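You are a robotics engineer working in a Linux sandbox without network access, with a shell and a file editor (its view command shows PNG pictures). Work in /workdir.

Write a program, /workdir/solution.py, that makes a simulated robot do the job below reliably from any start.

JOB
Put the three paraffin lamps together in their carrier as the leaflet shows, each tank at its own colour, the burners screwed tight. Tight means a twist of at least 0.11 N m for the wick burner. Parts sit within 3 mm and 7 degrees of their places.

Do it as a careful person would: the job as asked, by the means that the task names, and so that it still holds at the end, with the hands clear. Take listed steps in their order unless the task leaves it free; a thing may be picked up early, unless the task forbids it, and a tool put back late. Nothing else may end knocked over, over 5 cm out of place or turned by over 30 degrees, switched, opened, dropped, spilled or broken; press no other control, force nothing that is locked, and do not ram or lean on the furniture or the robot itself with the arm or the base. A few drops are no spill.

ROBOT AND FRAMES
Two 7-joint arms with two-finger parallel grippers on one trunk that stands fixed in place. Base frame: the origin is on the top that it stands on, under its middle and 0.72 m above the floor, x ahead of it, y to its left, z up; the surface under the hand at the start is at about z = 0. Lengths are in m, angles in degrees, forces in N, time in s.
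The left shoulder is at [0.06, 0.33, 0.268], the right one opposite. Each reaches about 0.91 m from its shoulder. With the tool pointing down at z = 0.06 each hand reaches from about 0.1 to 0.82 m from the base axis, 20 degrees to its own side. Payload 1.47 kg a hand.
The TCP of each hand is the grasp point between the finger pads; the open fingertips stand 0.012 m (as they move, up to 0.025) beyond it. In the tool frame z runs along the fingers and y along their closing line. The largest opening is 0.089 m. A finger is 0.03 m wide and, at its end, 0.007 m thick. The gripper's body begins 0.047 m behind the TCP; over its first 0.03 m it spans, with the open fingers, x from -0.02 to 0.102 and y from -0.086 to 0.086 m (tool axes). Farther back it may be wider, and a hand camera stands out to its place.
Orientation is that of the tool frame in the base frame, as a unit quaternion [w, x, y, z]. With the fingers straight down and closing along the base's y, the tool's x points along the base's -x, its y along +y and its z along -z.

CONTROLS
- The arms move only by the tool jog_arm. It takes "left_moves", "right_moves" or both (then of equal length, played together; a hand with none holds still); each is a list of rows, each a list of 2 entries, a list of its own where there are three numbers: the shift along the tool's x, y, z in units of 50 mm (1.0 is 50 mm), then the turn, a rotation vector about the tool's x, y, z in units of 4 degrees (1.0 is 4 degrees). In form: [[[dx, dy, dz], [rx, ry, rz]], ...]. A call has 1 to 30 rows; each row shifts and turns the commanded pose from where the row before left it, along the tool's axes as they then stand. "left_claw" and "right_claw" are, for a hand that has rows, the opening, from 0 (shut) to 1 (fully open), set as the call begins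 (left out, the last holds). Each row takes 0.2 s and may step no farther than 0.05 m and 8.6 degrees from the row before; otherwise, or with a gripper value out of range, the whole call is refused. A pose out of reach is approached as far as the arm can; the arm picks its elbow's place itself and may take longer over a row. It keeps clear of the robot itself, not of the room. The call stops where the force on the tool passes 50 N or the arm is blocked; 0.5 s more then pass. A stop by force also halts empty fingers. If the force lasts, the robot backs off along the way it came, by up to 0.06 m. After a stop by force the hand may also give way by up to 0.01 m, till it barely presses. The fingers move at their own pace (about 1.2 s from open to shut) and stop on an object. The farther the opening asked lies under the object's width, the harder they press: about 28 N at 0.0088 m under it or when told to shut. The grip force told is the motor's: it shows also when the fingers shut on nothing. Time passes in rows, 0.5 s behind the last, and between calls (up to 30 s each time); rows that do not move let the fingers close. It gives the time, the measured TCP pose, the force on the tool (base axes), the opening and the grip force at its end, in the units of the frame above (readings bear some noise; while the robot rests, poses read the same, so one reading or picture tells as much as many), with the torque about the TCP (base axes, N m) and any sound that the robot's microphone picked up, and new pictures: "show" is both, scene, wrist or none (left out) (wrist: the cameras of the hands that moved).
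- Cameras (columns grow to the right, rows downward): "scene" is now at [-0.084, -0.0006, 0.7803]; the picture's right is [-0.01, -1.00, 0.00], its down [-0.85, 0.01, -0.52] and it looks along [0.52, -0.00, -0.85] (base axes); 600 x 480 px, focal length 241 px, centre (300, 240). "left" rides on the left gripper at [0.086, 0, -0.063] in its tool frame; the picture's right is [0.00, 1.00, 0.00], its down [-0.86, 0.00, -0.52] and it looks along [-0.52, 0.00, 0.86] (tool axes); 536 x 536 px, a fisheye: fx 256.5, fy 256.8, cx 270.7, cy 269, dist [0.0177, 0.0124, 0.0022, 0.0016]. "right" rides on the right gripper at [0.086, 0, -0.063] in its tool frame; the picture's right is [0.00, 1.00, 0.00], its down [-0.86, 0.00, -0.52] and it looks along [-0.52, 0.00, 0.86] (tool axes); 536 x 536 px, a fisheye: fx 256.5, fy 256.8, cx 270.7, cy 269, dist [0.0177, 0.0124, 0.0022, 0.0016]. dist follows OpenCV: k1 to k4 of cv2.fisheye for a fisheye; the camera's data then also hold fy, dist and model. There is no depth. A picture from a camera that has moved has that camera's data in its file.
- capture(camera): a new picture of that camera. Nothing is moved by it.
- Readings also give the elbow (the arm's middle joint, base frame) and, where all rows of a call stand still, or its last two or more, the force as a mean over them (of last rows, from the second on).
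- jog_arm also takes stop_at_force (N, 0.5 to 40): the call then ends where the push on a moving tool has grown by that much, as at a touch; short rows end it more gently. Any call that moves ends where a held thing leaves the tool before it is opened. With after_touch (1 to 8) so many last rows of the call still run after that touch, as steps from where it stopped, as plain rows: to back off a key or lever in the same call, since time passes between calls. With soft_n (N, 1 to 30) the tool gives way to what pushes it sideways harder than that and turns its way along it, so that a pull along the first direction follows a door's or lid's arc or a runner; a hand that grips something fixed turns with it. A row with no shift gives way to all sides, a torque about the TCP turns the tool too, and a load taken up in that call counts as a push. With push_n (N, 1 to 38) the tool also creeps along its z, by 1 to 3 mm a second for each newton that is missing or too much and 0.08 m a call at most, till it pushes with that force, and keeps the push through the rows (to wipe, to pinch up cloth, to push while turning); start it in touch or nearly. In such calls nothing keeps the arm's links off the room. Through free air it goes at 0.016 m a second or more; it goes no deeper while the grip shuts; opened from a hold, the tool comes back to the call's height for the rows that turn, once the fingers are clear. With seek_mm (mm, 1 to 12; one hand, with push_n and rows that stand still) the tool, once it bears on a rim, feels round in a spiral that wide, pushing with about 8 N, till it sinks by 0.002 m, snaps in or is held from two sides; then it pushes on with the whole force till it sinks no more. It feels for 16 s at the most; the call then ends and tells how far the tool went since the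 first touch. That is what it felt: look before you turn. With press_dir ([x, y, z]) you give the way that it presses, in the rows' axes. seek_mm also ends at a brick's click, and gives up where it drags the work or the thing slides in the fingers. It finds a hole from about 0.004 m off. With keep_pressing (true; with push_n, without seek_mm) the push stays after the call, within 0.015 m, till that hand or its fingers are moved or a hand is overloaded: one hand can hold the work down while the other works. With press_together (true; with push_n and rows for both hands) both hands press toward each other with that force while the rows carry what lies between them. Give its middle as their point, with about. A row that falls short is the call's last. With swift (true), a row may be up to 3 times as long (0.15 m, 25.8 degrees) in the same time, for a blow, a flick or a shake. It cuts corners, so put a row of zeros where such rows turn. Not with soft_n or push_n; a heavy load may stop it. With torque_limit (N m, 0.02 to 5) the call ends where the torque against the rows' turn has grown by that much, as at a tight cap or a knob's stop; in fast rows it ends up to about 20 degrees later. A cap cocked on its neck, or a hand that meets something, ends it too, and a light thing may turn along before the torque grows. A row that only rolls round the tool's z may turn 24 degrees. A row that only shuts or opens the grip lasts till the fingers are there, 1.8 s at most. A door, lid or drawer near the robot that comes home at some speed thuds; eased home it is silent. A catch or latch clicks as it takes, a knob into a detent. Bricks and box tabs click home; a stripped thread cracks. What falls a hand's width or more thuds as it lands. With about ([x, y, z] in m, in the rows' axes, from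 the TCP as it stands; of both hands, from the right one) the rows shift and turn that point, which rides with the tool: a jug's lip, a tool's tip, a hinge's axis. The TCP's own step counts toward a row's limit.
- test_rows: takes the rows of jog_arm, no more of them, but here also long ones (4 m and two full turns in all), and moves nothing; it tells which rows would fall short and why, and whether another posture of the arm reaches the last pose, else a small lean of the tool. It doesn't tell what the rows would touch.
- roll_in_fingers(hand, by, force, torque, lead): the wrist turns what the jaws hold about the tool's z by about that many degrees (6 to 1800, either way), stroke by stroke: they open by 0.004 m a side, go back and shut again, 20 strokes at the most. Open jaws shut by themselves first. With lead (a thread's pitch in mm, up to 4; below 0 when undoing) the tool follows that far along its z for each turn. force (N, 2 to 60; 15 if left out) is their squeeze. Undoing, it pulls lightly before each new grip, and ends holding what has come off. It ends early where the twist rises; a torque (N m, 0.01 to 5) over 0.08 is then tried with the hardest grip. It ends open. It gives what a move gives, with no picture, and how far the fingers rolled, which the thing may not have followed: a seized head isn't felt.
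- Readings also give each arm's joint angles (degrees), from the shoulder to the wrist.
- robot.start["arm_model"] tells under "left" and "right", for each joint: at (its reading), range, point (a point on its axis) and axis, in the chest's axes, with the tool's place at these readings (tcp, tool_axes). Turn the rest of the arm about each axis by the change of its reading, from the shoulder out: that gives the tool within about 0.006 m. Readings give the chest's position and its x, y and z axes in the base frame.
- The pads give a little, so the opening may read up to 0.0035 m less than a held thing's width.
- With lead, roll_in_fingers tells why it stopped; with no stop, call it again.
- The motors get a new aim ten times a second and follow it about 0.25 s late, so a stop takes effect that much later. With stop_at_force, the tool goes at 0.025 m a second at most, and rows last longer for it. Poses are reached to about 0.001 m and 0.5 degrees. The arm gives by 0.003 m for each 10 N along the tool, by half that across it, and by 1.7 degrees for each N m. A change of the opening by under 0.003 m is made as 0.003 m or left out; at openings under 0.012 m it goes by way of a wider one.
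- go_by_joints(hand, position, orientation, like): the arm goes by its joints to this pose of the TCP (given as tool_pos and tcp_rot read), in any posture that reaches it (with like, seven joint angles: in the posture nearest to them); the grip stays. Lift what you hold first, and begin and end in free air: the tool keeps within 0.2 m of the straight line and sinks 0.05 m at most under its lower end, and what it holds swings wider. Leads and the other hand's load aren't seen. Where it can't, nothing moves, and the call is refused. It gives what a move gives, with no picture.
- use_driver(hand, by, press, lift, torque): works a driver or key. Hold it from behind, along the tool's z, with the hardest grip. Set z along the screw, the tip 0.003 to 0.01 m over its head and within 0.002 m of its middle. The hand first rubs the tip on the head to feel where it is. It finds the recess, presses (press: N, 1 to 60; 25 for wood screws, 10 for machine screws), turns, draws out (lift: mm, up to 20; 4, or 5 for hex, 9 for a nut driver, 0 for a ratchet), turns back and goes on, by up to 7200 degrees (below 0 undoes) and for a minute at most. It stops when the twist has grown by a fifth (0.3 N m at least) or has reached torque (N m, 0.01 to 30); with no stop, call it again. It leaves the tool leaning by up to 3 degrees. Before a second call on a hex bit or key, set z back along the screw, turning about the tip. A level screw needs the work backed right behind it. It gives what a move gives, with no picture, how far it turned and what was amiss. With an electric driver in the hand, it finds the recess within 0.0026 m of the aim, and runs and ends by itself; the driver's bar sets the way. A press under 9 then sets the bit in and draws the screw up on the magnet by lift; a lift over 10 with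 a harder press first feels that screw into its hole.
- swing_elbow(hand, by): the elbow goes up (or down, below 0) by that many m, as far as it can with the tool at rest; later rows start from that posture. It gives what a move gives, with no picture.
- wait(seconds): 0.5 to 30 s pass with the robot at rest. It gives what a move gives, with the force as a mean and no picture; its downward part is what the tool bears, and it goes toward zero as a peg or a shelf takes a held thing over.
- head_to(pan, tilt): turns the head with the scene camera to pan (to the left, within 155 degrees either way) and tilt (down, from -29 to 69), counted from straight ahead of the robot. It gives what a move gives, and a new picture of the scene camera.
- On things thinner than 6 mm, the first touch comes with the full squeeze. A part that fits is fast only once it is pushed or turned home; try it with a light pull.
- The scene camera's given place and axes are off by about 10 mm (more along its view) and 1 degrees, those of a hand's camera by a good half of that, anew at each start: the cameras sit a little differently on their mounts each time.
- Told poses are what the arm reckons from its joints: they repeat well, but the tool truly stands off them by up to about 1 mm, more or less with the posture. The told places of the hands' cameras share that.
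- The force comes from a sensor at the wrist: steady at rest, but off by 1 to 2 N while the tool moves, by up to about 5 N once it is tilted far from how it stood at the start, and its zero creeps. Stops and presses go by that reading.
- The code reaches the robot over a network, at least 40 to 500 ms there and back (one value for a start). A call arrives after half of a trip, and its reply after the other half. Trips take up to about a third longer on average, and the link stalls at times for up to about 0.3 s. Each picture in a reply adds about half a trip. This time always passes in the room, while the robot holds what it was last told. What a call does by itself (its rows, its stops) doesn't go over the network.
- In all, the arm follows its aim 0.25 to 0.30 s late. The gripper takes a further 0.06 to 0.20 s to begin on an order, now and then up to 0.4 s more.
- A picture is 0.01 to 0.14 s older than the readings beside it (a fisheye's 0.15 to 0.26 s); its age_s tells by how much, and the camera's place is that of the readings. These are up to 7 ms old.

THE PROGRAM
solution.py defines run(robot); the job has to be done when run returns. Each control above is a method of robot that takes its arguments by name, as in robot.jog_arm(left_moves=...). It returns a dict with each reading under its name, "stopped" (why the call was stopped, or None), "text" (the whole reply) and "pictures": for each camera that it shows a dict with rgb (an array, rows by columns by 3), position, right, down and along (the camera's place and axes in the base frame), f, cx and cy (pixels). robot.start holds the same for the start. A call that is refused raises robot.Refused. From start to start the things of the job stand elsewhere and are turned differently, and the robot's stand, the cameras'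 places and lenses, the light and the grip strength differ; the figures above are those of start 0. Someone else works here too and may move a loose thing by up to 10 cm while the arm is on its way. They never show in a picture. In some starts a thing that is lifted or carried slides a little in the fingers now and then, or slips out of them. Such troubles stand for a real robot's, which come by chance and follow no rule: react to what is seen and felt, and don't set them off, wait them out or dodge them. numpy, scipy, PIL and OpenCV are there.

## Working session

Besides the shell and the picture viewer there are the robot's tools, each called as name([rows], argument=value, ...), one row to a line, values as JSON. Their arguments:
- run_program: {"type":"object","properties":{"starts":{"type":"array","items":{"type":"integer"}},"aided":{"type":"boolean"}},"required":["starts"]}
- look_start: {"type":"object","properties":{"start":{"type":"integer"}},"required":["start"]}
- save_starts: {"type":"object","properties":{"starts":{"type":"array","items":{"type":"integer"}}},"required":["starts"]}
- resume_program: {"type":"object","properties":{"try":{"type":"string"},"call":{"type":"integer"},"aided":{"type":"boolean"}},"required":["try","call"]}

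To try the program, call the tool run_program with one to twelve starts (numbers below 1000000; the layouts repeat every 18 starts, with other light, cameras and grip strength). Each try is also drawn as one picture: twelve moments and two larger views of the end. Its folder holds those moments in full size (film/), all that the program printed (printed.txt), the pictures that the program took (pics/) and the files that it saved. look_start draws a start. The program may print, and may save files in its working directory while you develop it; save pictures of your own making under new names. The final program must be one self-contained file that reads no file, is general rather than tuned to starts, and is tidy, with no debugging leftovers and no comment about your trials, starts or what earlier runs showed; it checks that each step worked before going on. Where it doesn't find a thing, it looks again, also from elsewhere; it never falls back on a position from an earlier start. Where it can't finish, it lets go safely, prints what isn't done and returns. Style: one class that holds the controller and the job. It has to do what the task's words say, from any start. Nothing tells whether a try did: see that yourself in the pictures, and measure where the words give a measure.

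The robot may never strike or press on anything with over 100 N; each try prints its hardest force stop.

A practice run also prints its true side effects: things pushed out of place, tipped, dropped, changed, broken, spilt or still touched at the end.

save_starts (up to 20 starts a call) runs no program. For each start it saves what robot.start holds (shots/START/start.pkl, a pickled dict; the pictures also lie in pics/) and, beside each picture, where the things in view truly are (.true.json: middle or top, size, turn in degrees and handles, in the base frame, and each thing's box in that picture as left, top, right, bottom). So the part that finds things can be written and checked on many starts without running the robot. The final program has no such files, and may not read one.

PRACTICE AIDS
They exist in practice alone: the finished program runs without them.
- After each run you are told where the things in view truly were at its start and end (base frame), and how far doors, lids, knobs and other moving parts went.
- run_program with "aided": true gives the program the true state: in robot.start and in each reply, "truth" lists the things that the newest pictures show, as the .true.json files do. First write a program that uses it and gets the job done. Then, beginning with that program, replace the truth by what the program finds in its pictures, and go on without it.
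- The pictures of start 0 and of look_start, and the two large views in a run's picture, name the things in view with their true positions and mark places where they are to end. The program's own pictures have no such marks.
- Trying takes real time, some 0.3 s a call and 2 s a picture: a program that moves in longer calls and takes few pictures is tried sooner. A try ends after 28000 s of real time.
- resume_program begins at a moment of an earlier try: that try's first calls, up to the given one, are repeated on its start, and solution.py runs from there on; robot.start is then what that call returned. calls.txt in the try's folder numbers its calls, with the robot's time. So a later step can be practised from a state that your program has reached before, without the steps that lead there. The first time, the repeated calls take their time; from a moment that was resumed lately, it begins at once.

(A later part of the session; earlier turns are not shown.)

```bash
cd /workdir; wc -l src/*.py; cat src/a_head.py src/b_shapes.py
```

```text
  133 src/a_head.py
  283 src/b_shapes.py
  308 src/c_motion.py
  266 src/d_vision.py
  147 src/e_job.py
  125 src/f_plan.py
  299 src/g_job.py
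 1561 total
"""Assemble three paraffin lamps in their carrier with two arms and their wrist cameras.

Poses are 4 x 4 matrices in the base frame, lengths are in metres and angles in radians unless
a name says otherwise. A part's frame has its origin in the middle of its foot and z along its axis.
"""
import contextlib
import functools
import itertools
import math
from types import SimpleNamespace as Record

import cv2
import numpy as np
from scipy import ndimage
from scipy.sparse.csgraph import dijkstra
from scipy.spatial import ConvexHull, cKDTree
from scipy.spatial.transform import Rotation

HANDS = ("left", "right")
OTHER = {"left": "right", "right": "left"}
FULL_OPENING = 0.089
PARKED = np.radians([90, -8, -88, 68, 0, 110])
UP = np.array([0.0, 0.0, 1.0])
DOWNWARD = np.diag([-1.0, 1.0, -1.0, 1.0])


def shift(x=0.0, y=0.0, z=0.0):
    pose = np.eye(4)
    pose[:3, 3] = x, y, z
    return pose


def turn(axis, degrees):
    pose = np.eye(4)
    pose[:3, :3] = Rotation.from_euler(axis, degrees, degrees=True).as_matrix()
    return pose


def nudge(step):
    """The pose made of a shift and a rotation vector."""
    pose = shift(*step[:3])
    pose[:3, :3] = Rotation.from_rotvec(step[3:6]).as_matrix()
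    return pose


def invert(pose):
    return np.linalg.inv(pose)


def apply(pose, points):
    return np.asarray(points) @ pose[:3, :3].T + pose[:3, 3]


def unit(vectors):
    return vectors / np.maximum(np.linalg.norm(vectors, axis=-1, keepdims=True), 1e-12)


def angle(a, b):
    """Degrees between two directions."""
    return np.degrees(np.arccos(np.clip(np.sum(unit(a) * unit(b), -1), -1, 1)))


def heading(vector):
    return math.degrees(math.atan2(vector[1], vector[0]))


def blend(start, end, share):
    """The pose part way along the straight line and the shortest turn between two poses."""
    pose = start @ nudge(np.r_[0, 0, 0, share * Rotation.from_matrix(start[:3, :3].T @ end[:3, :3]).as_rotvec()])
    pose[:3, 3] += share * (end[:3, 3] - start[:3, 3])
    return pose


def box(x, y, z, colour=None, bevel=0.0):
    """A box between the given limits."""
    low, high = np.array([x, y, z], float).T
    half = (high - low) / 2
    corners = [signs * (half - bevel * cut) for signs in itertools.product((-1, 1), repeat=3) for cut in 1 - np.eye(3)]
    return Record(pose=shift(*(low + high) / 2), half=half, round=False, colour=colour, corners=np.array(corners))


def rod(profile, colour=None):
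    """A body turned about the z axis from pairs of radius and height."""
    radii, heights = np.array(profile, float).T
    middle, around = (heights[0] + heights[-1]) / 2, np.linspace(0, 2 * np.pi, 28, endpoint=False)
    corners = [(1.004 * r * math.cos(a), 1.004 * r * math.sin(a), z - middle) for r, z in profile for a in around]
    return Record(pose=shift(z=middle), half=np.array([radii.max(), radii.max(), heights[-1] - middle]), round=True,
                  colour=colour, corners=np.array(corners))


def tube(radius, z0, z1, colour=None):
    return rod([(radius, z0), (radius, z1)], colour)


def placed(pose, solids):
    return [Record(**{**vars(solid), "pose": pose @ solid.pose}) for solid in solids]


def distance(points, solids, limit=0.1):
    """Signed distance from points to the nearest solid, not told beyond the limit."""
    flat = np.ascontiguousarray(points.reshape(-1, 3).T, np.float32)
    best = np.full(flat.shape[1], float(limit))
    poses, halves = np.array([solid.pose for solid in solids]), np.array([solid.half for solid in solids])
    middles, reaches = poses[:, :3, 3], np.einsum("nab,nb->na", np.abs(poses[:, :3, :3]), halves) + limit
    for i in np.flatnonzero(np.all((middles - reaches < flat.max(1)) & (middles + reaches > flat.min(1)), 1)):
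        offsets = flat - np.float32(middles[i, :, None])
        near = np.flatnonzero(np.all(np.abs(offsets) < np.float32(reaches[i, :, None]), 0))
        local = np.abs(poses[i, :3, :3].T @ offsets[:, near])
        if solids[i].round:
            local[0], local[1] = np.hypot(local[0], local[1]), -1.0
        local -= halves[i, :, None]
        best[near] = np.minimum(best[near], np.linalg.norm(np.maximum(local, 0), axis=0) + np.minimum(local.max(0), 0))
    return best.reshape(points.shape[:-1])


def fingertip(opening):
    """How far the fingertips stand beyond the TCP at this opening."""
    return math.sqrt(0.055 ** 2 - (0.035465 - (FULL_OPENING - opening) / 2) ** 2) - 0.030


def gripper_balls(opening):
    """Rows of x, y, z and radius that fill the gripper, in the tool frame."""
    tip, half, wide = fingertip(opening), opening / 2, 0.0563 + 0.356 * opening
    side = [(x, half + 0.0035, tip - z, 0.0035)
            for x in (-0.0125, -0.006, 0, 0.006, 0.0125) for z in (0.0035, 0.011, 0.019, 0.027, 0.035)]
    side += [(x, half + 0.0065, tip - z, 0.006) for x in (-0.004, 0.004) for z in (0.015, 0.025, 0.035)]
    side += [(0, y, z, 0.015) for y, z in np.linspace((half + 0.007, tip - 0.052), (wide - 0.014, -0.058), 3)]
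    side += [(0.006, 0.028, z, 0.031) for z in (-0.076, -0.1, -0.125)]
    side += [(-0.032, 0.015, -0.1, 0.028), (0, 0.045, -0.16, 0.016)]
    middle = [(0.006, 0, -0.076, 0.029), (0, 0, -0.15, 0.047), (0.093, 0, -0.072, 0.022), (0.093, 0, -0.085, 0.022),
              (0.068, 0, -0.1, 0.012), (0.048, 0, -0.113, 0.012)]
    side = np.array(side)
    return np.vstack([side, side * [1, -1, 1, 1], middle])


PAINTS = ("red", "green", "blue")
COLOURS = (*PAINTS, "brass", "copper", "black", "white", "board", "glass", "rim", None)
WOOD_TINT = (0.15, 0.0, -0.24)
POCKETS = {"red": 0.096, "green": 0.0, "blue": -0.096}
SLOTS = (-0.088, 0.0, 0.088)
BITES = ((0.008, 0), (0.002, 0), (0.004, 0.007), (0.004, -0.007), (0.008, 0.01), (0.008, -0.01))
SHAPES = {
    **{paint + " tank": [
        box((-0.0267, 0.0267), (-0.0267, 0.0267), (0, 0.04), paint, 0.0023), tube(0.012, 0.04, 0.046, "brass"),
        tube(0.0075, 0.046, 0.0461, "black"), box((0.027, 0.0374), (-0.0098, 0.0098), (0.02, 0.04), "brass"),
        box((0.0292, 0.0348), (-0.0052, 0.0052), (0.04, 0.0401), "black")] for paint in PAINTS},
    "burner": [tube(0.0027, 0, 0.0203, "white"), tube(0.0065, 0.0203, 0.027, "brass"), tube(0.0119, 0.027, 0.035, "brass"),
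               tube(0.0211, 0.035, 0.0464, "brass"), tube(0.004, 0.0464, 0.057, "brass"), tube(0.0031, 0.057, 0.06, "black")],
    "dome": [rod([(0.0131, 0), (0.0131, 0.0194), (0.0088, 0.0251)], "copper"), tube(0.0056, 0.0251, 0.0252, "black")],
    "reflector": [box((-0.0008, 0.0008), (-0.0049, 0.0049), (0, 0.042), "brass"),
                  *placed(shift(z=0.0665) @ turn("y", 90), [tube(0.0261, -0.0015, 0.0015), tube(0.0264, 0, 0.0001, "rim")])],
    "fallen reflector": [box((-0.0008, 0.0008), (-0.0049, 0.0049), (0, 0.042), "brass"),
                         *placed(shift(z=0.0665) @ turn("y", 90), [tube(0.0261, -0.0015, 0.0015, "white")])],
    "chimney": [rod([(0.0182, 0), (0.0187, 0.011)], "glass"),
                rod([(0.0187, 0.011), (0.022, 0.025), (0.0228, 0.035), (0.0223, 0.041), (0.02, 0.051), (0.0156, 0.066)], "glass"),
                rod([(0.0156, 0.066), (0.0148, 0.096)], "glass"), tube(0.0136, 0.096, 0.0961, "rim")],
    "carrier": [box((-0.05, 0.05), (-0.15, 0.15), (0, 0.0283)),
                *[box((-0.03, 0.03), (y - 0.004, y + 0.004), (0.028, 0.052)) for y in (-0.141, 0.141)],
                *[box((-0.0484, -0.0372), (y - 0.029, y + 0.029), (0.0283, 0.0285), paint) for paint, y in POCKETS.items()]],
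    "leaflet": [box((0, 0.195), (-0.21, 0.21), (0, 0.001), "white"),
                *placed(turn("y", 29), [box((0, 0.002), (-0.21, 0.21), (0, 0.305), "white"),
                                        box((0.002, 0.06), (-0.2, 0.2), (0.04, 0.26))])],
    "rack": [box((-0.128, 0.128), (-0.051, 0.153), (0, 0.008), "board"), box((-0.12, 0.12), (-0.02, 0.02), (0, 0.038)),
             *[solid for x in SLOTS for solid in placed(shift(x), [tube(0.007, 0.038, 0.0381, "black")])]],
    "rail": [box((-0.127, 0.127), (-0.029, 0.173), (0, 0.008), "board"), box((-0.121, 0.121), (-0.016, 0.016), (0, 0.026))],
    "room": [box((-2, 2), (-2, 2), (-1, 0)), box((-2, 2), (-1, -0.62), (0, 0.25)), box((-2, 2), (-1, -0.595), (0.222, 0.25)),
             box((-2, 2), (-1, -0.635), (0, 0.6)), box((-2, 2), (-1, -0.665), (0, 2)),
             box((-2, -0.39), (-1, -0.46), (0, 2)), box((0.48, 2), (-1, -0.46), (0, 2))],
    "stand": [tube(0.055, 0, 0.1), box((-0.12, 0.088), (-0.04, 0.04), (0.08, 0.125)),
              box((-0.25, -0.04), (-0.08, 0.08), (0.68, 0.9)),
              *placed(shift(0.005, 0, 0.11) @ turn("y", -13), [tube(0.03, 0, 0.7)]),
              *[solid for y in (-0.33, 0.33) for solid in placed(shift(0.06, y), [
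                  tube(0.066, 0, 0.012), tube(0.048, 0, 0.15), box((-0.11, 0), (-0.03, 0.03), (0, 0.06))])]],
}
# The colour and blob size by which a part is spotted, the height of its middle, the tilts at which it can come to rest,
# and the likeness that is enough to believe in it.
LOOKS = {
    **{paint + " tank": Record(colour=paint, size=0.022, middle=0.022, tilts=(0, 90, 160), enough=0.5) for paint in PAINTS},
    "burner": Record(colour="brass", size=0.013, middle=0.04, tilts=(0, 62, 148), enough=0.32),
    "dome": Record(colour="copper", size=0.009, middle=0.012, tilts=(0, 90, 180), enough=0.5),
    "chimney": Record(colour="glass", size=0.012, middle=0.04, tilts=(0, 98), enough=0.42),
    "reflector": Record(colour="white", size=0.018, middle=0.0665, tilts=(90,), enough=0.2),
}
# The steps in the leaflet's order. A part's seat is given on the carrier or on its tank. It enters that by so much,
# and is pushed with so many newtons till the slack or less is left.
STEPS = {
    "tank": Record(spins=2, seat=shift(-0.0045, 0, 0.014), entry=0.0145, push=12, slack=0.005),
    "burner": Record(spins=18, seat=shift(z=0.019), entry=0.027, push=5, slack=0.012),
    "dome": Record(spins=18, seat=shift(z=0.057), entry=0.022, push=4, slack=0.004),
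    "reflector": Record(spins=2, seat=shift(0.032, 0, 0.022), entry=0.018, push=5, slack=0.009),
    "chimney": Record(spins=18, seat=shift(z=0.057), entry=0.025, push=4, slack=0.004),
}


def hold(width, middle, frame=DOWNWARD, pitches=(20, 140), bites=BITES, cost=0.0, press=0.0):
    """A way to hold a part across a width, with the tool in a frame at the middle of that width.

    The tool may pitch by so much for a seat and for a stopover. A bite tells how deep the middle lies between the fingers
    and how far to their side. The hand comes lower by the press, so that the fingers slide on the table.
    """
    return Record(width=width, middle=middle, frame=frame, pitches=pitches, bites=bites, cost=cost, press=press)


HOLDS = {
    "tank": (hold(0.0541, (0, 0, 0.029)), hold(0.0641, (0.005, 0, 0.029), turn("z", 90) @ DOWNWARD, cost=2)),
    "burner": (hold(0.0422, (0, 0, 0.042), pitches=(70, 140)),
               hold(0.0114, (0, 0, 0.0407), DOWNWARD @ turn("x", 90) @ shift(z=-0.0211), (-1, 10), BITES[:1], cost=10)),
    "dome": (hold(0.0269, (0, 0, 0.0185)),),
    "reflector": (hold(0.003, (0, 0, 0.068), turn("z", 90) @ DOWNWARD, (50, -1)),
                  hold(0.0522, (0, 0, 0.0665), DOWNWARD, (70, 90), ((-0.001, 0.0125), (-0.001, -0.0125)), 8, 0.002)),
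    "chimney": (hold(0.0296, (0, 0, 0.083)),),
}
HOVER = 0.06
SPARE = 0.01
TIGHTENING = 0.16
THREAD_DEGREES = 600
RETAKES = 6
CELL = 0.004
FLOOR_PLAN = np.stack(np.meshgrid(np.arange(-0.16, 0.8, CELL), np.arange(-0.84, 0.84, CELL), indexing="ij"), -1)


@functools.cache
def mesh(kind):
    """Face planes of a shape's convex pieces, and points along their edges with the two faces that meet there."""
    planes, starts, rows = [], [], []
    for solid in SHAPES[kind]:
        hull = ConvexHull(apply(solid.pose, solid.corners))
        faces, index = np.unique(hull.equations.round(7), axis=0, return_inverse=True)
        starts.append(len(planes))
        planes.extend(faces)
        spacing = max(0.002, solid.half.max() / 20)
        for face, (triangle, neighbours) in enumerate(zip(hull.simplices, hull.neighbors)):
            for k, neighbour in enumerate(neighbours):
                if solid.colour and index[face] < index[neighbour]:
                    a, b = hull.points[np.delete(triangle, k)]
                    count = max(round(np.linalg.norm(b - a) / spacing), int(solid.round))
                    rows += [(*(a + (b - a) * (i + 0.5) / count), *(b - a), *solid.pose[:3, 3], starts[-1] + index[face],
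                              starts[-1] + index[neighbour], COLOURS.index(solid.colour)) for i in range(count)]
    rows, tips = np.reshape(rows, (-1, 12)), np.vstack([apply(s.pose, s.corners) for s in SHAPES[kind]])
    return Record(planes=np.array(planes), starts=starts, colours=np.array([COLOURS.index(s.colour) for s in SHAPES[kind]]),
                  points=rows[:, :3], along=rows[:, 3:6], middles=rows[:, 6:9], faces=rows[:, 9:11].astype(int),
                  colour=rows[:, 11].astype(int), corners=tips, radius=np.linalg.norm(tips, axis=1).max())


def depths(kind, eye, rays):
    """How far rays from the eye run before they enter each piece of a shape, all in the shape's frame."""
    shape = mesh(kind)
    toward = rays @ shape.planes[:, :3].T + 1e-12
    reach = -(shape.planes[:, :3] @ eye + shape.planes[:, 3]) / toward
    enter = np.maximum.reduceat(np.where(toward < 0, reach, 0), shape.starts, 1)
    leave = np.minimum.reduceat(np.where(toward > 0, reach, np.inf), shape.starts, 1)
    return np.where(enter < leave, enter, np.inf)


def outline(kind, eye):
    """Points of a shape's colour borders as seen from the eye, with their outward directions and colours."""
    shape = mesh(kind)
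    facing = (shape.planes[:, :3] @ eye + shape.planes[:, 3] > 0)[shape.faces]
    on = facing[:, 0] != facing[:, 1]
    points, colours = shape.points[on], shape.colour[on]
    outward = unit(np.cross(points - eye, shape.along[on]))
    outward *= np.sign(np.sum(outward * (points - shape.middles[on]), 1, keepdims=True))
    beside = depths(kind, eye, unit(points + 0.0004 * outward - eye))
    nearest = beside.min(1)
    merged = np.isfinite(nearest) & (shape.colours[beside.argmin(1)] == colours)
    keep = ~merged & (nearest > np.linalg.norm(points - eye, axis=1) - 0.001)
    untinted = np.where(colours == COLOURS.index("glass"), 0.0027, 0)[:, None]
    return (points - untinted * outward)[keep], outward[keep], colours[keep]


def project(view, points):
    """Pixels at which a fisheye view shows these points."""
    local = (np.asarray(points) - view.pose[:3, 3]) @ view.pose[:3, :3]
    radius = np.hypot(local[..., 0], local[..., 1])
    off_axis = np.minimum(np.arctan2(radius, local[..., 2]), 1.6)
    bent = off_axis * np.polyval(view.lens, off_axis ** 2)
    return local[..., :2] * (bent / np.maximum(radius, 1e-12))[..., None] * view.focal + view.centre


def sample(image, pixels):
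    """Interpolated values of an image at a two-dimensional array of pixels."""
    return cv2.remap(image, pixels.astype(np.float32), None, cv2.INTER_LINEAR) / np.float32(255)


def ramp(values, low, high):
    return np.clip((values - low) / (high - low), 0, 1)


def ridges(image, width):
    """How far an image stands out in lines and spots narrower than so many pixels."""
    return cv2.morphologyEx(image, cv2.MORPH_TOPHAT, np.ones((width, width), np.uint8))


def colour_cast(rgb):
    """How much more red, green and blue than wood has the wooden things in a picture show."""
    levels = np.log(rgb[::4, ::4].reshape(-1, 3) + 8.0)
    tints = levels - levels[:, 1:2]
    wooden = (tints[:, 0] > -0.05) & (tints[:, 0] < 0.6) & (tints[:, 2] < -0.1) & (tints[:, 2] > -0.8) & (levels[:, 1] > 4.3)
    return np.exp(np.median(np.vstack([tints[wooden] - WOOD_TINT, np.zeros(3)]), 0))


def colour_maps(rgb):
    """How much each pixel looks like each of the COLOURS."""
    soft = cv2.GaussianBlur(rgb.astype(np.float32), (0, 0), 0.7)
    red, green, blue = np.log(soft + 8).transpose(2, 0, 1)
    u, v, light = red - green, green - blue, soft.max(2)
    cool, hue = -u - 0.5 * v, cv2.GaussianBlur(ramp(0.5 * v - u, -0.2, 0.2), (0, 0), 1)
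    maps = {
        "red": ramp(u - 1.4 * np.maximum(v, 0), 0.2, 0.6),
        "green": ramp(np.minimum(-u, 3 * v), 0, 0.35),
        "blue": ramp(-v - 0.3 * u, -0.04, 0.3),
        "brass": np.maximum(ramp(v - 0.3 * np.maximum(u - 0.3, 0), 0.34, 0.7),
                            ramp(v - u, 0.13, 0.3) * ramp(u, -0.08, 0) * ramp(light, 130, 190)),
        "copper": ramp(np.minimum(np.minimum(u - 0.1, 1.6 * v), u - 0.5 * v + 0.15), 0.2, 0.5),
        "black": ramp(light, 100, 30),
        "white": ramp(cool, -0.2, -0.05) * ramp(light, 40, 80),
        "board": 1 - hue,
        "glass": hue,
        "rim": ramp(ridges(cool, 9), 0.02, 0.3) * ramp(light, 30, 60),
    }
    return np.array([255 * maps[colour] for colour in COLOURS[:-1]], np.uint8)


def find_borders(view, points, outward, colours, reach):
    """Look across each outline point, as far as the reach, for the border of its colour.

    Gives the outward offsets in pixels, how clear each border is, and the metres that a pixel spans there.
    """
    pixel = np.linalg.norm(points - view.pose[:3, 3], axis=1) / view.focal[0]
    span = int(2 * max(reach / pixel.mean(), 1.5))
    steps = np.arange(-span - 8, span + 9) / 2
    at = project(view, points)
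    across = at[:, None] + steps[:, None] * (project(view, points + outward * pixel[:, None]) - at)[:, None]
    height, width = view.rgb.shape[:2]
    level = sample(view.maps.reshape(-1, width), np.clip(across, 0, height - 1) + np.outer(colours, [0, height])[:, None])
    rgb = sample(view.rgb, across)
    sharp = np.linalg.norm(rgb[:, 6:-10] - rgb[:, 10:-6], axis=2)
    drop = np.maximum(level[:, 4:-12], level[:, 6:-10]) - np.minimum(level[:, 10:-6], level[:, 12:-4])
    clear = ramp(drop, 0, np.where(colours == COLOURS.index("board"), 0.12, 0.6)[:, None])
    response = clear * sharp / (sharp + 0.5)
    faint, line = colours == COLOURS.index("glass"), colours == COLOURS.index("rim")
    response[faint] = np.maximum(level[faint, :-16] - level[faint, 16:], 0)
    response[line] = level[line, 8:-8]
    clear[faint], clear[line] = ramp(response[faint], 0, 0.12), ramp(response[line], 0, 0.25)
    steps, rows = steps[8:-8], np.arange(len(points))
    peak = (response * (1 - 2 * (steps / span) ** 2)).argmax(1)
    weights = np.maximum(response - 0.5 * response[rows, peak, None], 0) * (np.abs(steps - steps[peak, None]) < 2.1)
    return weights @ steps / (weights.sum(1) + 1e-9), clear[rows, peak], pixel


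def peaks(score, count, apart):
    """The highest cells of a score over the floor plan, as rows of x and y."""
    tops = np.argwhere((score == ndimage.maximum_filter(score, int(2 * apart / CELL) + 1)) & (score > 0))
    return FLOOR_PLAN[tuple(tops[np.argsort(-score[tuple(tops.T)])[:count]].T)]


def patch_mean(plan, x, y, yaw):
    """For each cell of a plan, its mean over a rectangle that is given in a frame turned by the yaw."""
    size = int(1.5 * np.abs([x, y]).max() / CELL)
    cells = np.stack(np.meshgrid(*[np.arange(-size, size + 1) * CELL] * 2, indexing="ij"), -1) @ turn("z", yaw)[:2, :2]
    inside = np.all((cells >= [x[0], y[0]]) & (cells <= [x[1], y[1]]), 2)
    return cv2.filter2D(plan, -1, inside / inside.sum(), borderType=cv2.BORDER_CONSTANT)


def resting_poses(kind, spot, ground):
    """Ways in which a part may stand or lie with its middle over a spot."""
    look, square = LOOKS[kind], kind.endswith("tank")
    for lean in look.tilts:
        for yaw in range(0, 360, 30 if square or lean % 180 else 360):
            for spin in (90, 180, 270) if square and lean else (0,):
                pose = shift(*spot) @ turn("z", yaw) @ turn("y", lean) @ turn("z", spin) @ shift(z=-look.middle)
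                yield shift(z=ground - apply(pose, mesh(kind).corners)[:, 2].min()) @ pose


def middle(part):
    return apply(part.pose, UP * LOOKS[part.kind].middle)


def corners(thing):
    return apply(thing.pose, mesh(thing.kind).corners)


def family(kind):
    return kind.split()[-1]


def tilt(pose):
    return angle(pose[:3, 2], UP)


def level(pose):
    """The upright pose with the same origin and heading."""
    return shift(*pose[:3, 3]) @ turn("z", heading(pose[:3, 0]))


def spins(kind):
    """Turns about its axis under which a part fits its seat alike."""
    count = 1 if family(kind) == "tank" else STEPS[kind].spins
    return [turn("z", 360 * i / count) for i in range(count)]


def is_at(part, pose, reach=0.003, degrees=7.0):
    offset = invert(pose) @ part.pose
    facing = {"tank": offset[0, 0], "reflector": abs(offset[0, 0])}.get(family(part.kind), 1)
    return np.linalg.norm(offset[:3, 3]) < reach and min(offset[2, 2], facing) > math.cos(math.radians(degrees))


def grips(kind, way, pitch, bite):
    """Tool poses, in a part's frame, that hold it in this way."""
    count, (depth, aside) = STEPS[family(kind)].spins, bite
    return [shift(*way.middle) @ turn("z", 360 * i / count) @ way.frame @ turn("y", pitch)
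            @ shift(aside, 0, depth - fingertip(way.width)) for i in range(count)]


class Stuck(Exception):
    """The job can't go on."""
```

```bash
cd /workdir; cat src/d_vision.py
```

```text
    # Seeing

    def told_mount(self, hand):
        """The pose of a wrist camera in the tool frame, as the start tells it."""
        picture = self.reading["pictures"][hand]
        axes = np.array([picture["right"], picture["down"], picture["along"]]).T
        return invert(self.tool(hand)) @ nudge(np.r_[picture["position"], Rotation.from_matrix(axes).as_rotvec()])

    def make_view(self, hand, picture):
        """A wrist picture with its camera, its colour maps and how far it sees past the robot itself."""
        rgb = np.ascontiguousarray(picture["rgb"], np.uint8)
        self.casts[hand] = [*self.casts[hand], colour_cast(rgb)][:6]
        view = Record(hand=hand, tool=self.tool(hand), pose=self.tool(hand) @ self.mounts[hand],
                      lens=np.r_[picture["dist"][::-1], 1], focal=np.array([picture["f"], picture["fy"]]),
                      centre=np.array([picture["cx"], picture["cy"]]), rgb=rgb,
                      maps=colour_maps((rgb + 8.0) / np.median(self.casts[hand], 0) - 8),
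                      robot=np.vstack([self.robot_balls(h, self.joints(h)) for h in HANDS]))
        self.shade(view)
        return view

    @staticmethod
    def shade(view):
        rows, columns = view.rgb.shape[:2]
        view.coverage = None
        view.range = np.zeros((rows, columns), np.float32)
        cv2.circle(view.range, (columns // 2, rows // 2), int(0.53 * columns), 9.0, -1)
        view.range[:5] = view.range[-5:] = view.range[:, :5] = view.range[:, -5:] = 0
        offsets, radii = view.robot[:, :3] - view.pose[:3, 3], view.robot[:, 3]
        lengths = np.linalg.norm(offsets, axis=1)
        across = unit(np.cross(offsets, view.pose[:3, 0]))
        around = np.linspace(0, 2 * np.pi, 16, endpoint=False)[:, None, None]
        rims = offsets + 1.2 * radii[:, None] * (np.cos(around) * across + np.sin(around) * np.cross(unit(offsets), across))
        pixels = project(view, rims + view.pose[:3, 3]).round().astype(np.int32)
        shown = (lengths > 1.5 * radii) & (angle(offsets, view.pose[:3, 2]) < 85)
        for i in sorted(np.flatnonzero(shown), key=lambda i: -lengths[i]):
            cv2.fillConvexPoly(view.range, pixels[:, i].copy(), float(lengths[i]))

    def is_visible(self, view, points, without=()):
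        """Which points a view shows, past the robot and the other things."""
        eye = view.pose[:3, 3]
        lengths, rays = np.linalg.norm(points - eye, axis=1), unit(points - eye)
        column, row = np.clip(project(view, points).round().astype(int), 0, len(view.range) - 1).T
        visible = lengths < view.range[row, column]
        for thing in self.things:
            if thing.kind != "room" and not any(thing is other for other in without):
                away = thing.pose[:3, 3] - eye
                near = np.flatnonzero(visible & (away @ away - (rays @ away) ** 2 < mesh(thing.kind).radius ** 2))
                if len(near):
                    hits = depths(thing.kind, -away @ thing.pose[:3, :3], rays[near] @ thing.pose[:3, :3])
                    visible[near] = hits.min(1) > lengths[near] - 0.002
        return visible

    def borders(self, thing, pose, views, reach):
        """For each view, the visible outline of a thing at this pose and the borders found near it."""
        shape = "fallen reflector" if thing.kind == "reflector" and abs(pose[2, 0]) > 0.7 else thing.kind
        for view in views:
            points, outward, colours = outline(shape, apply(invert(pose), view.pose[:3, 3]))
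            points, outward = apply(pose, points), outward @ pose[:3, :3].T
            seen = self.is_visible(view, points, [thing]) if len(points) else []
            if np.sum(seen) > 5:
                points, outward, colours = points[seen], outward[seen], colours[seen]
                yield view, points, outward, colours, *find_borders(view, points, outward, colours, reach)

    def likeness(self, thing, pose, views, missed=20.0, granted=0.0):
        """The share of a thing's visible outline that the views bear out, with so many points missed or granted before."""
        found, total = granted, missed + granted
        for *_, colours, offsets, clear, _ in self.borders(thing, pose, views, 0.002):
            faint = colours == COLOURS.index("glass")
            found += np.sum(clear * np.exp(-(offsets / np.where(faint, 4, 1.3)) ** 2) * np.where(faint, 0.5, 1))
            total += np.sum(np.where(faint, 0.5, 1))
        return found / max(total, 1.0)

    def fit(self, thing, pose, views, spread, reaches, pivot=None, calibrate=None):
        """Refine a pose until the thing's outline lies on the borders in the views.

        The spread tells how far the pose may be off, in millimetres along and degrees about the axes of the pivot.
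        With a hand to calibrate, the place of its camera is refined along with it. The last unknown is a common
        swelling of the outline, so that blur isn't taken for nearness.
        """
        if pivot is None:
            pivot = shift(*apply(pose, UP * LOOKS[thing.kind].middle) if thing.kind in LOOKS else pose[:3, 3])
        prior = np.r_[np.multiply(spread, np.repeat([0.001, np.pi / 180], 3)), np.repeat([0.008, 0.012], 3), 0.5] ** -2.0
        first, moved = invert(pivot) @ pose, np.zeros(13)
        for reach in reaches:
            rows = []
            for view, points, outward, colours, offsets, clear, pixel in self.borders(thing, pose, views, reach / 1000):
                slopes = [np.c_[outward @ frame[:3, :3], np.cross(points - frame[:3, 3], outward) @ frame[:3, :3]]
                          for frame in (shift(*(pivot[:3, :3] @ moved[:3])) @ pivot, view.pose)]
                noise = pixel * np.where(colours == COLOURS.index("glass"), 5, 1)
                rows.append(np.c_[slopes[0], slopes[1] * -float(view.hand == calibrate), pixel, offsets * pixel, clear, noise])
            if not rows:
                break
            rows = np.vstack(rows)
            slopes, (misses, clear, noise), step = rows[:, :13], rows[:, 13:].T, np.zeros(13)
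            for tolerance in (0.5, 0.3, 0.15):
                outlier = (misses - slopes @ step) / (tolerance * reach / 1000 + 0.4 * noise)
                weighted = slopes.T * clear / (3 * noise * (1 + outlier ** 2)) ** 2
                step = np.linalg.solve(weighted @ slopes + np.diag(prior), weighted @ misses - prior * moved)
            moved[:12] += step[:12]
            pose = pivot @ nudge(moved) @ first
            if calibrate:
                self.mounts[calibrate] = self.mounts[calibrate] @ nudge(step[6:])
                for view in views:
                    view.pose = view.tool @ self.mounts[view.hand]
        return pose

    def best_fit(self, thing, poses, views, spread, reach=10, favour=0.0):
        """The likeness and the refined pose of the best of several guesses, of which the first may be favoured."""
        guesses = [(pose, favour * (i == 0)) for i, pose in enumerate(poses)]
        for keep, reaches in ((5, (reach, 0.7 * reach)), (2, (5, 4, 3)), (1, (2, 1.5, 1))):
            guesses = [(self.fit(thing, pose, views, spread, reaches), bonus) for pose, bonus in guesses]
            guesses.sort(key=lambda guess: -self.likeness(thing, guess[0], views, 150 * len(views)) - guess[1])
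            del guesses[keep:]
        return self.likeness(thing, guesses[0][0], views), guesses[0][0]

    def views_of(self, point, views, count=3):
        """The nearest views that show a point."""
        def remoteness(view):
            probes = np.asarray(point) + 0.02 * np.array([[1, 0, 0], [0, 1, 0], [-1, 0, 0], [0, -1, 0]])
            fixed = [thing for thing in self.things if thing.kind not in ("leaflet", "stand")]
            return np.linalg.norm(point - view.pose[:3, 3]) + 0.3 * np.sum(~self.is_visible(view, probes, fixed))
        ranked = sorted(((remoteness(view), i) for i, view in enumerate(views)))
        return [views[i] for far, i in ranked[:count] if far < 0.9]

    def from_above(self, views, colour, height):
        """How much of a colour the views see at one height over each cell of the floor plan, and how well they see it."""
        points = np.dstack([FLOOR_PLAN, np.full(FLOOR_PLAN.shape[:2], height)])
        total, weights = np.zeros((2, *points.shape[:2]), np.float32)
        for view in views:
            if view.coverage is None:
                eye, coarse = view.pose[:3, 3], (points * [1, 1, 0] + 0.03 * UP)[1::3, 1::3]
                small = [thing for thing in self.things if thing.kind not in ("leaflet", "stand")]
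                seen = self.is_visible(view, coarse.reshape(-1, 3), small).reshape(coarse.shape[:2])
                seen &= self.on_table(eye + (coarse - eye) * eye[2] / (eye[2] - 0.03))
                view.coverage = seen * (1 + (np.linalg.norm(coarse - eye, axis=2) / 0.35) ** 2) ** -3
            weight = cv2.resize(view.coverage, points.shape[1::-1])
            total += weight * sample(view.maps[COLOURS.index(colour)], project(view, points))
            weights += weight
        return total / (weights + 1e-6), ramp(weights, 0.003, 0.02)

    def on_table(self, points):
        if self.room.pose is None:
            return np.ones(points.shape[:-1], bool)
        return np.all(np.abs(apply(invert(self.room.pose), points)[..., :2] - [0.05, 0]) < [0.395, 0.595], -1)

    def find_carrier(self, views):
        """The carrier's pose from its three coloured strips, or None."""
        found = []
        for view in views:
            plans = [np.multiply(*self.from_above([view], paint, 0.0285)) for paint in PAINTS]
            scores = np.array([sum(np.minimum(patch_mean(plan, (-0.052, -0.034), (y - 0.029, y + 0.029), yaw), 0.5)
                                   - patch_mean(plan, (-0.07, -0.016), (y - 0.04, y + 0.04), yaw)
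                                   for plan, y in zip(plans, POCKETS.values())) for yaw in range(-40, 41, 8)])
            yaw, *cell = np.unravel_index(scores.argmax(), scores.shape)
            guess = shift(*FLOOR_PLAN[tuple(cell)]) @ turn("z", 8 * yaw - 40)
            likeness, pose = self.best_fit(self.carrier, [guess], [view], [10, 10, 0.3, 0.1, 0.1, 5])
            if likeness > 0.25 and scores.max() > 0.35:
                found.append((np.linalg.norm(pose[:3, 3] - view.pose[:3, 3]) - likeness, pose))
        return min(found, key=lambda pair: pair[0])[1] if found else None

    def locate_board(self, board, views):
        """Find the rack or the rail on its side of the table, by its board's reddish hue. Tells whether the views show it."""
        hue, seen = self.from_above(views, "board", 0.008)
        hue -= np.median(np.r_[hue[seen > 0.5], 0.5])
        leftward = apply(invert(self.room.pose), np.dstack([FLOOR_PLAN, 0 * hue]))[..., 1]
        plan = seen * np.clip(hue - 0.07, -0.07, 0.07) * (np.abs(hue - 0.1) < 0.3) * (np.abs(leftward) > 0.16)
        slab, bests = SHAPES[board.kind][0], []
        limits = slab.pose[:2, 3, None] + np.outer(slab.half[:2], [-1, 1])
        for yaw in heading(self.room.pose[:3, 0]) + np.arange(-30, 31, 3):
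            score = patch_mean(plan, *limits, yaw) - 0.8 * patch_mean(plan, *(limits + [-0.03, 0.03]), yaw)
            score *= leftward * (1 if board is self.rack else -1) > 0.15
            bests.append((score.max(), shift(*FLOOR_PLAN.reshape(-1, 2)[score.argmax()]) @ turn("z", yaw)))
        known = board.pose is not None
        guesses = [board.pose] * known + [pose for _, pose in sorted(bests, key=lambda best: -best[0])[:5]]
        close = self.views_of(apply(guesses[0], [0, 0.05, 0.04]), views, 5)
        likeness, pose = self.best_fit(board, guesses, close, [10, 10, 0.1, 0.1, 0.1, 5], 15, 0.06 * known)
        if not known or likeness > max(0.35, self.likeness(board, board.pose, close) + 0.1):
            board.pose = pose
        return likeness > 0.35

    def ground(self, spot):
        """The height of the table, board or carrier under a spot."""
        eye = np.r_[spot[:2], 1.0]
        return max(1 - depths(t.kind, apply(invert(t.pose), eye), -t.pose[2:3, :3]).min()
                   for t in self.things if t.kind in ("room", "carrier", "rack", "rail"))

    def identify(self, part, poses, views):
        """Give a part the likeliest of some poses, squared up where it stands upright or lies flat."""
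        favour = 0.04 * (part.kind == "reflector" and part.pose is not None)
        part.likeness, part.pose = self.best_fit(part, poses, views, [8, 8, 4, 8, 8, 15], favour=favour)
        spot, is_round, reaches = middle(part), len(spins(part.kind)) > 2, (5, 3, 2, 1.5, 1)
        if part.kind == "reflector" and abs(part.pose[2, 0]) > 0.997:
            ground = max(self.ground(point) for point in (corners(part)[::7] + 2 * spot) / 3)
            flats = resting_poses(part.kind, spot[:2], ground if abs(spot[2] - ground) < 0.006 else spot[2] - 0.0015)
            flat = max(flats, key=lambda pose: pose[:3, 2] @ part.pose[:3, 2])
            flat = shift(*spot[:2]) @ turn("z", heading(part.pose[:3, 2]) - heading(flat[:3, 2])) @ shift(*-spot[:2]) @ flat
            part.pose = self.fit(part, flat, views, [3, 3, 0.01, 0.01, 0.01, 3], reaches)
        elif tilt(part.pose) < (30 if is_round else 4):
            upright = shift(*spot - UP * LOOKS[part.kind].middle) @ turn("z", 0 if is_round else heading(part.pose[:3, 0]))
            upright = self.fit(part, upright, views, [3, 3, 2, 0.01, 0.01, 0.01 if is_round else 3], reaches)
            if tilt(part.pose) < 4 or part.kind == "burner" or self.likeness(part, upright, views) > part.likeness - 0.02:
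                part.pose = upright
        if is_round and tilt(part.pose) > 1:
            part.pose = part.pose @ turn("z", heading(part.pose[2, :2]))
        return part

    def identify_in_slot(self, part, views):
        """Measure a reflector in the rail. It can tip a little there, and the rail may have been shifted."""
        foot = level(part.pose)
        kept = self.fit(part, foot, views, [1, 1, 0.1, 0.1, 1.5, 1], (4, 3, 2, 1.5, 1), foot)
        shifted = self.fit(part, foot, views, [6, 6, 0.1, 0.1, 1.5, 3], (16, 12, 9, 6, 4, 3, 2, 1.5, 1), foot)
        fits = [(self.likeness(part, pose, views), pose) for pose in (kept, shifted)]
        part.likeness, part.pose = fits[int(fits[0][0] < 0.72 * fits[1][0])]
        return part

    def stands_upright(self, seat, view):
        """Whether the bright edge of a seated reflector, seen from straight above, lies over its foot."""
        shine = 255 * cv2.GaussianBlur(ramp(ridges(view.rgb.min(2).astype(np.float32), 13), 25, 120), (0, 0), 1.3)
        around = np.radians(np.arange(-60, 61, 4))
        edge, leans = 0.0261 * np.c_[0 * around, np.sin(around), np.cos(around)] + 0.0665 * UP, np.arange(-6, 7)
        bright = sample(shine, project(view, [apply(seat @ turn("y", lean), edge) for lean in leans])).mean(1)
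        return bright[np.abs(leans) < 2].max() > max(0.1, 0.5 * bright[np.abs(leans) > 2].max())

    def blobs(self, kind, views, count):
        """Points where the views show a patch of about the size and colour of a part."""
        look, spots = LOOKS[kind], []
        for height in {"burner": (0.022, 0.055), "reflector": (0.004,)}.get(kind, (0.7 * look.middle + 0.005,)):
            plan, seen = self.from_above(views, look.colour, height)
            if kind in ("chimney", "reflector"):
                tinted = [s for t in self.things if t.kind in ("carrier", "leaflet") for s in placed(t.pose, SHAPES[t.kind])]
                seen *= distance(np.dstack([FLOOR_PLAN, 0 * plan + 0.01]), tinted) > 0.012
                for other in self.things:
                    if family(other.kind) in ("tank", "burner"):
                        seen *= np.linalg.norm(FLOOR_PLAN - middle(other)[:2], axis=2) > 0.018 + 1.7 * LOOKS[other.kind].size
            near, wide = [ndimage.gaussian_filter(plan * seen, size) / (ndimage.gaussian_filter(seen, size) + 1e-6)
                          for size in (look.size / CELL, 2.5 * look.size / CELL)]
            spots += [np.r_[spot, height] for spot in peaks(seen * (near - wide - 0.01), count, 0.02)]
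        return spots

    def find_parts(self, kind, views, count):
        """Parts of a kind that the views show and that aren't known yet, the likeliest first."""
        found, others = [], [thing for thing in self.things if thing.kind in LOOKS]
        for spot in self.blobs(kind, views, count):
            close = self.views_of(spot, views)
            if close and all(np.linalg.norm(middle(other)[:2] - spot[:2]) > 0.015 for other in others):
                grounds = [0.011 if spot[2] > 0.05 else 0.004] + [ground for ground in [self.ground(spot)] if ground > 0.02]
                poses = [pose for ground in grounds for pose in resting_poses(kind, spot[:2], ground)
                         if kind != "burner" or (tilt(pose) < 4) == (ground == 0.011)]
                found.append(self.identify(Record(kind=kind, pose=None, tries=0), poses, close))
        if kind == "reflector":
            found += [self.identify_in_slot(part, self.views_of(middle(part), views)) for part in self.slotted_reflectors()]
        for part in found:
            part.likeness -= self.doubt(part)
        found.sort(key=lambda part: -part.likeness)
        return [part for i, part in enumerate(found) if part.likeness > LOOKS[kind].enough
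                and all(np.linalg.norm(middle(part) - middle(other)) > 0.025 for other in found[:i] + others)]

    def doubt(self, part):
        """By how much to lower the likeness of a part that is new: where it lies oddly, or wasn't found before from close by."""
        outside = corners(part)[:, 2].min() < -0.01 or not self.on_table(middle(part))
        mistaken = sum(other.kind == part.kind and np.linalg.norm(middle(other) - middle(part)) < 0.02 for other in self.phantoms)
        return 0.25 * (part.kind in ("chimney", "reflector") and tilt(part.pose) > 45) + 0.3 * outside + 0.12 * mistaken

    def slotted_reflectors(self):
        return [Record(kind="reflector", pose=self.rail.pose @ shift(x, 0, 0.008), tries=0) for x in SLOTS]
```

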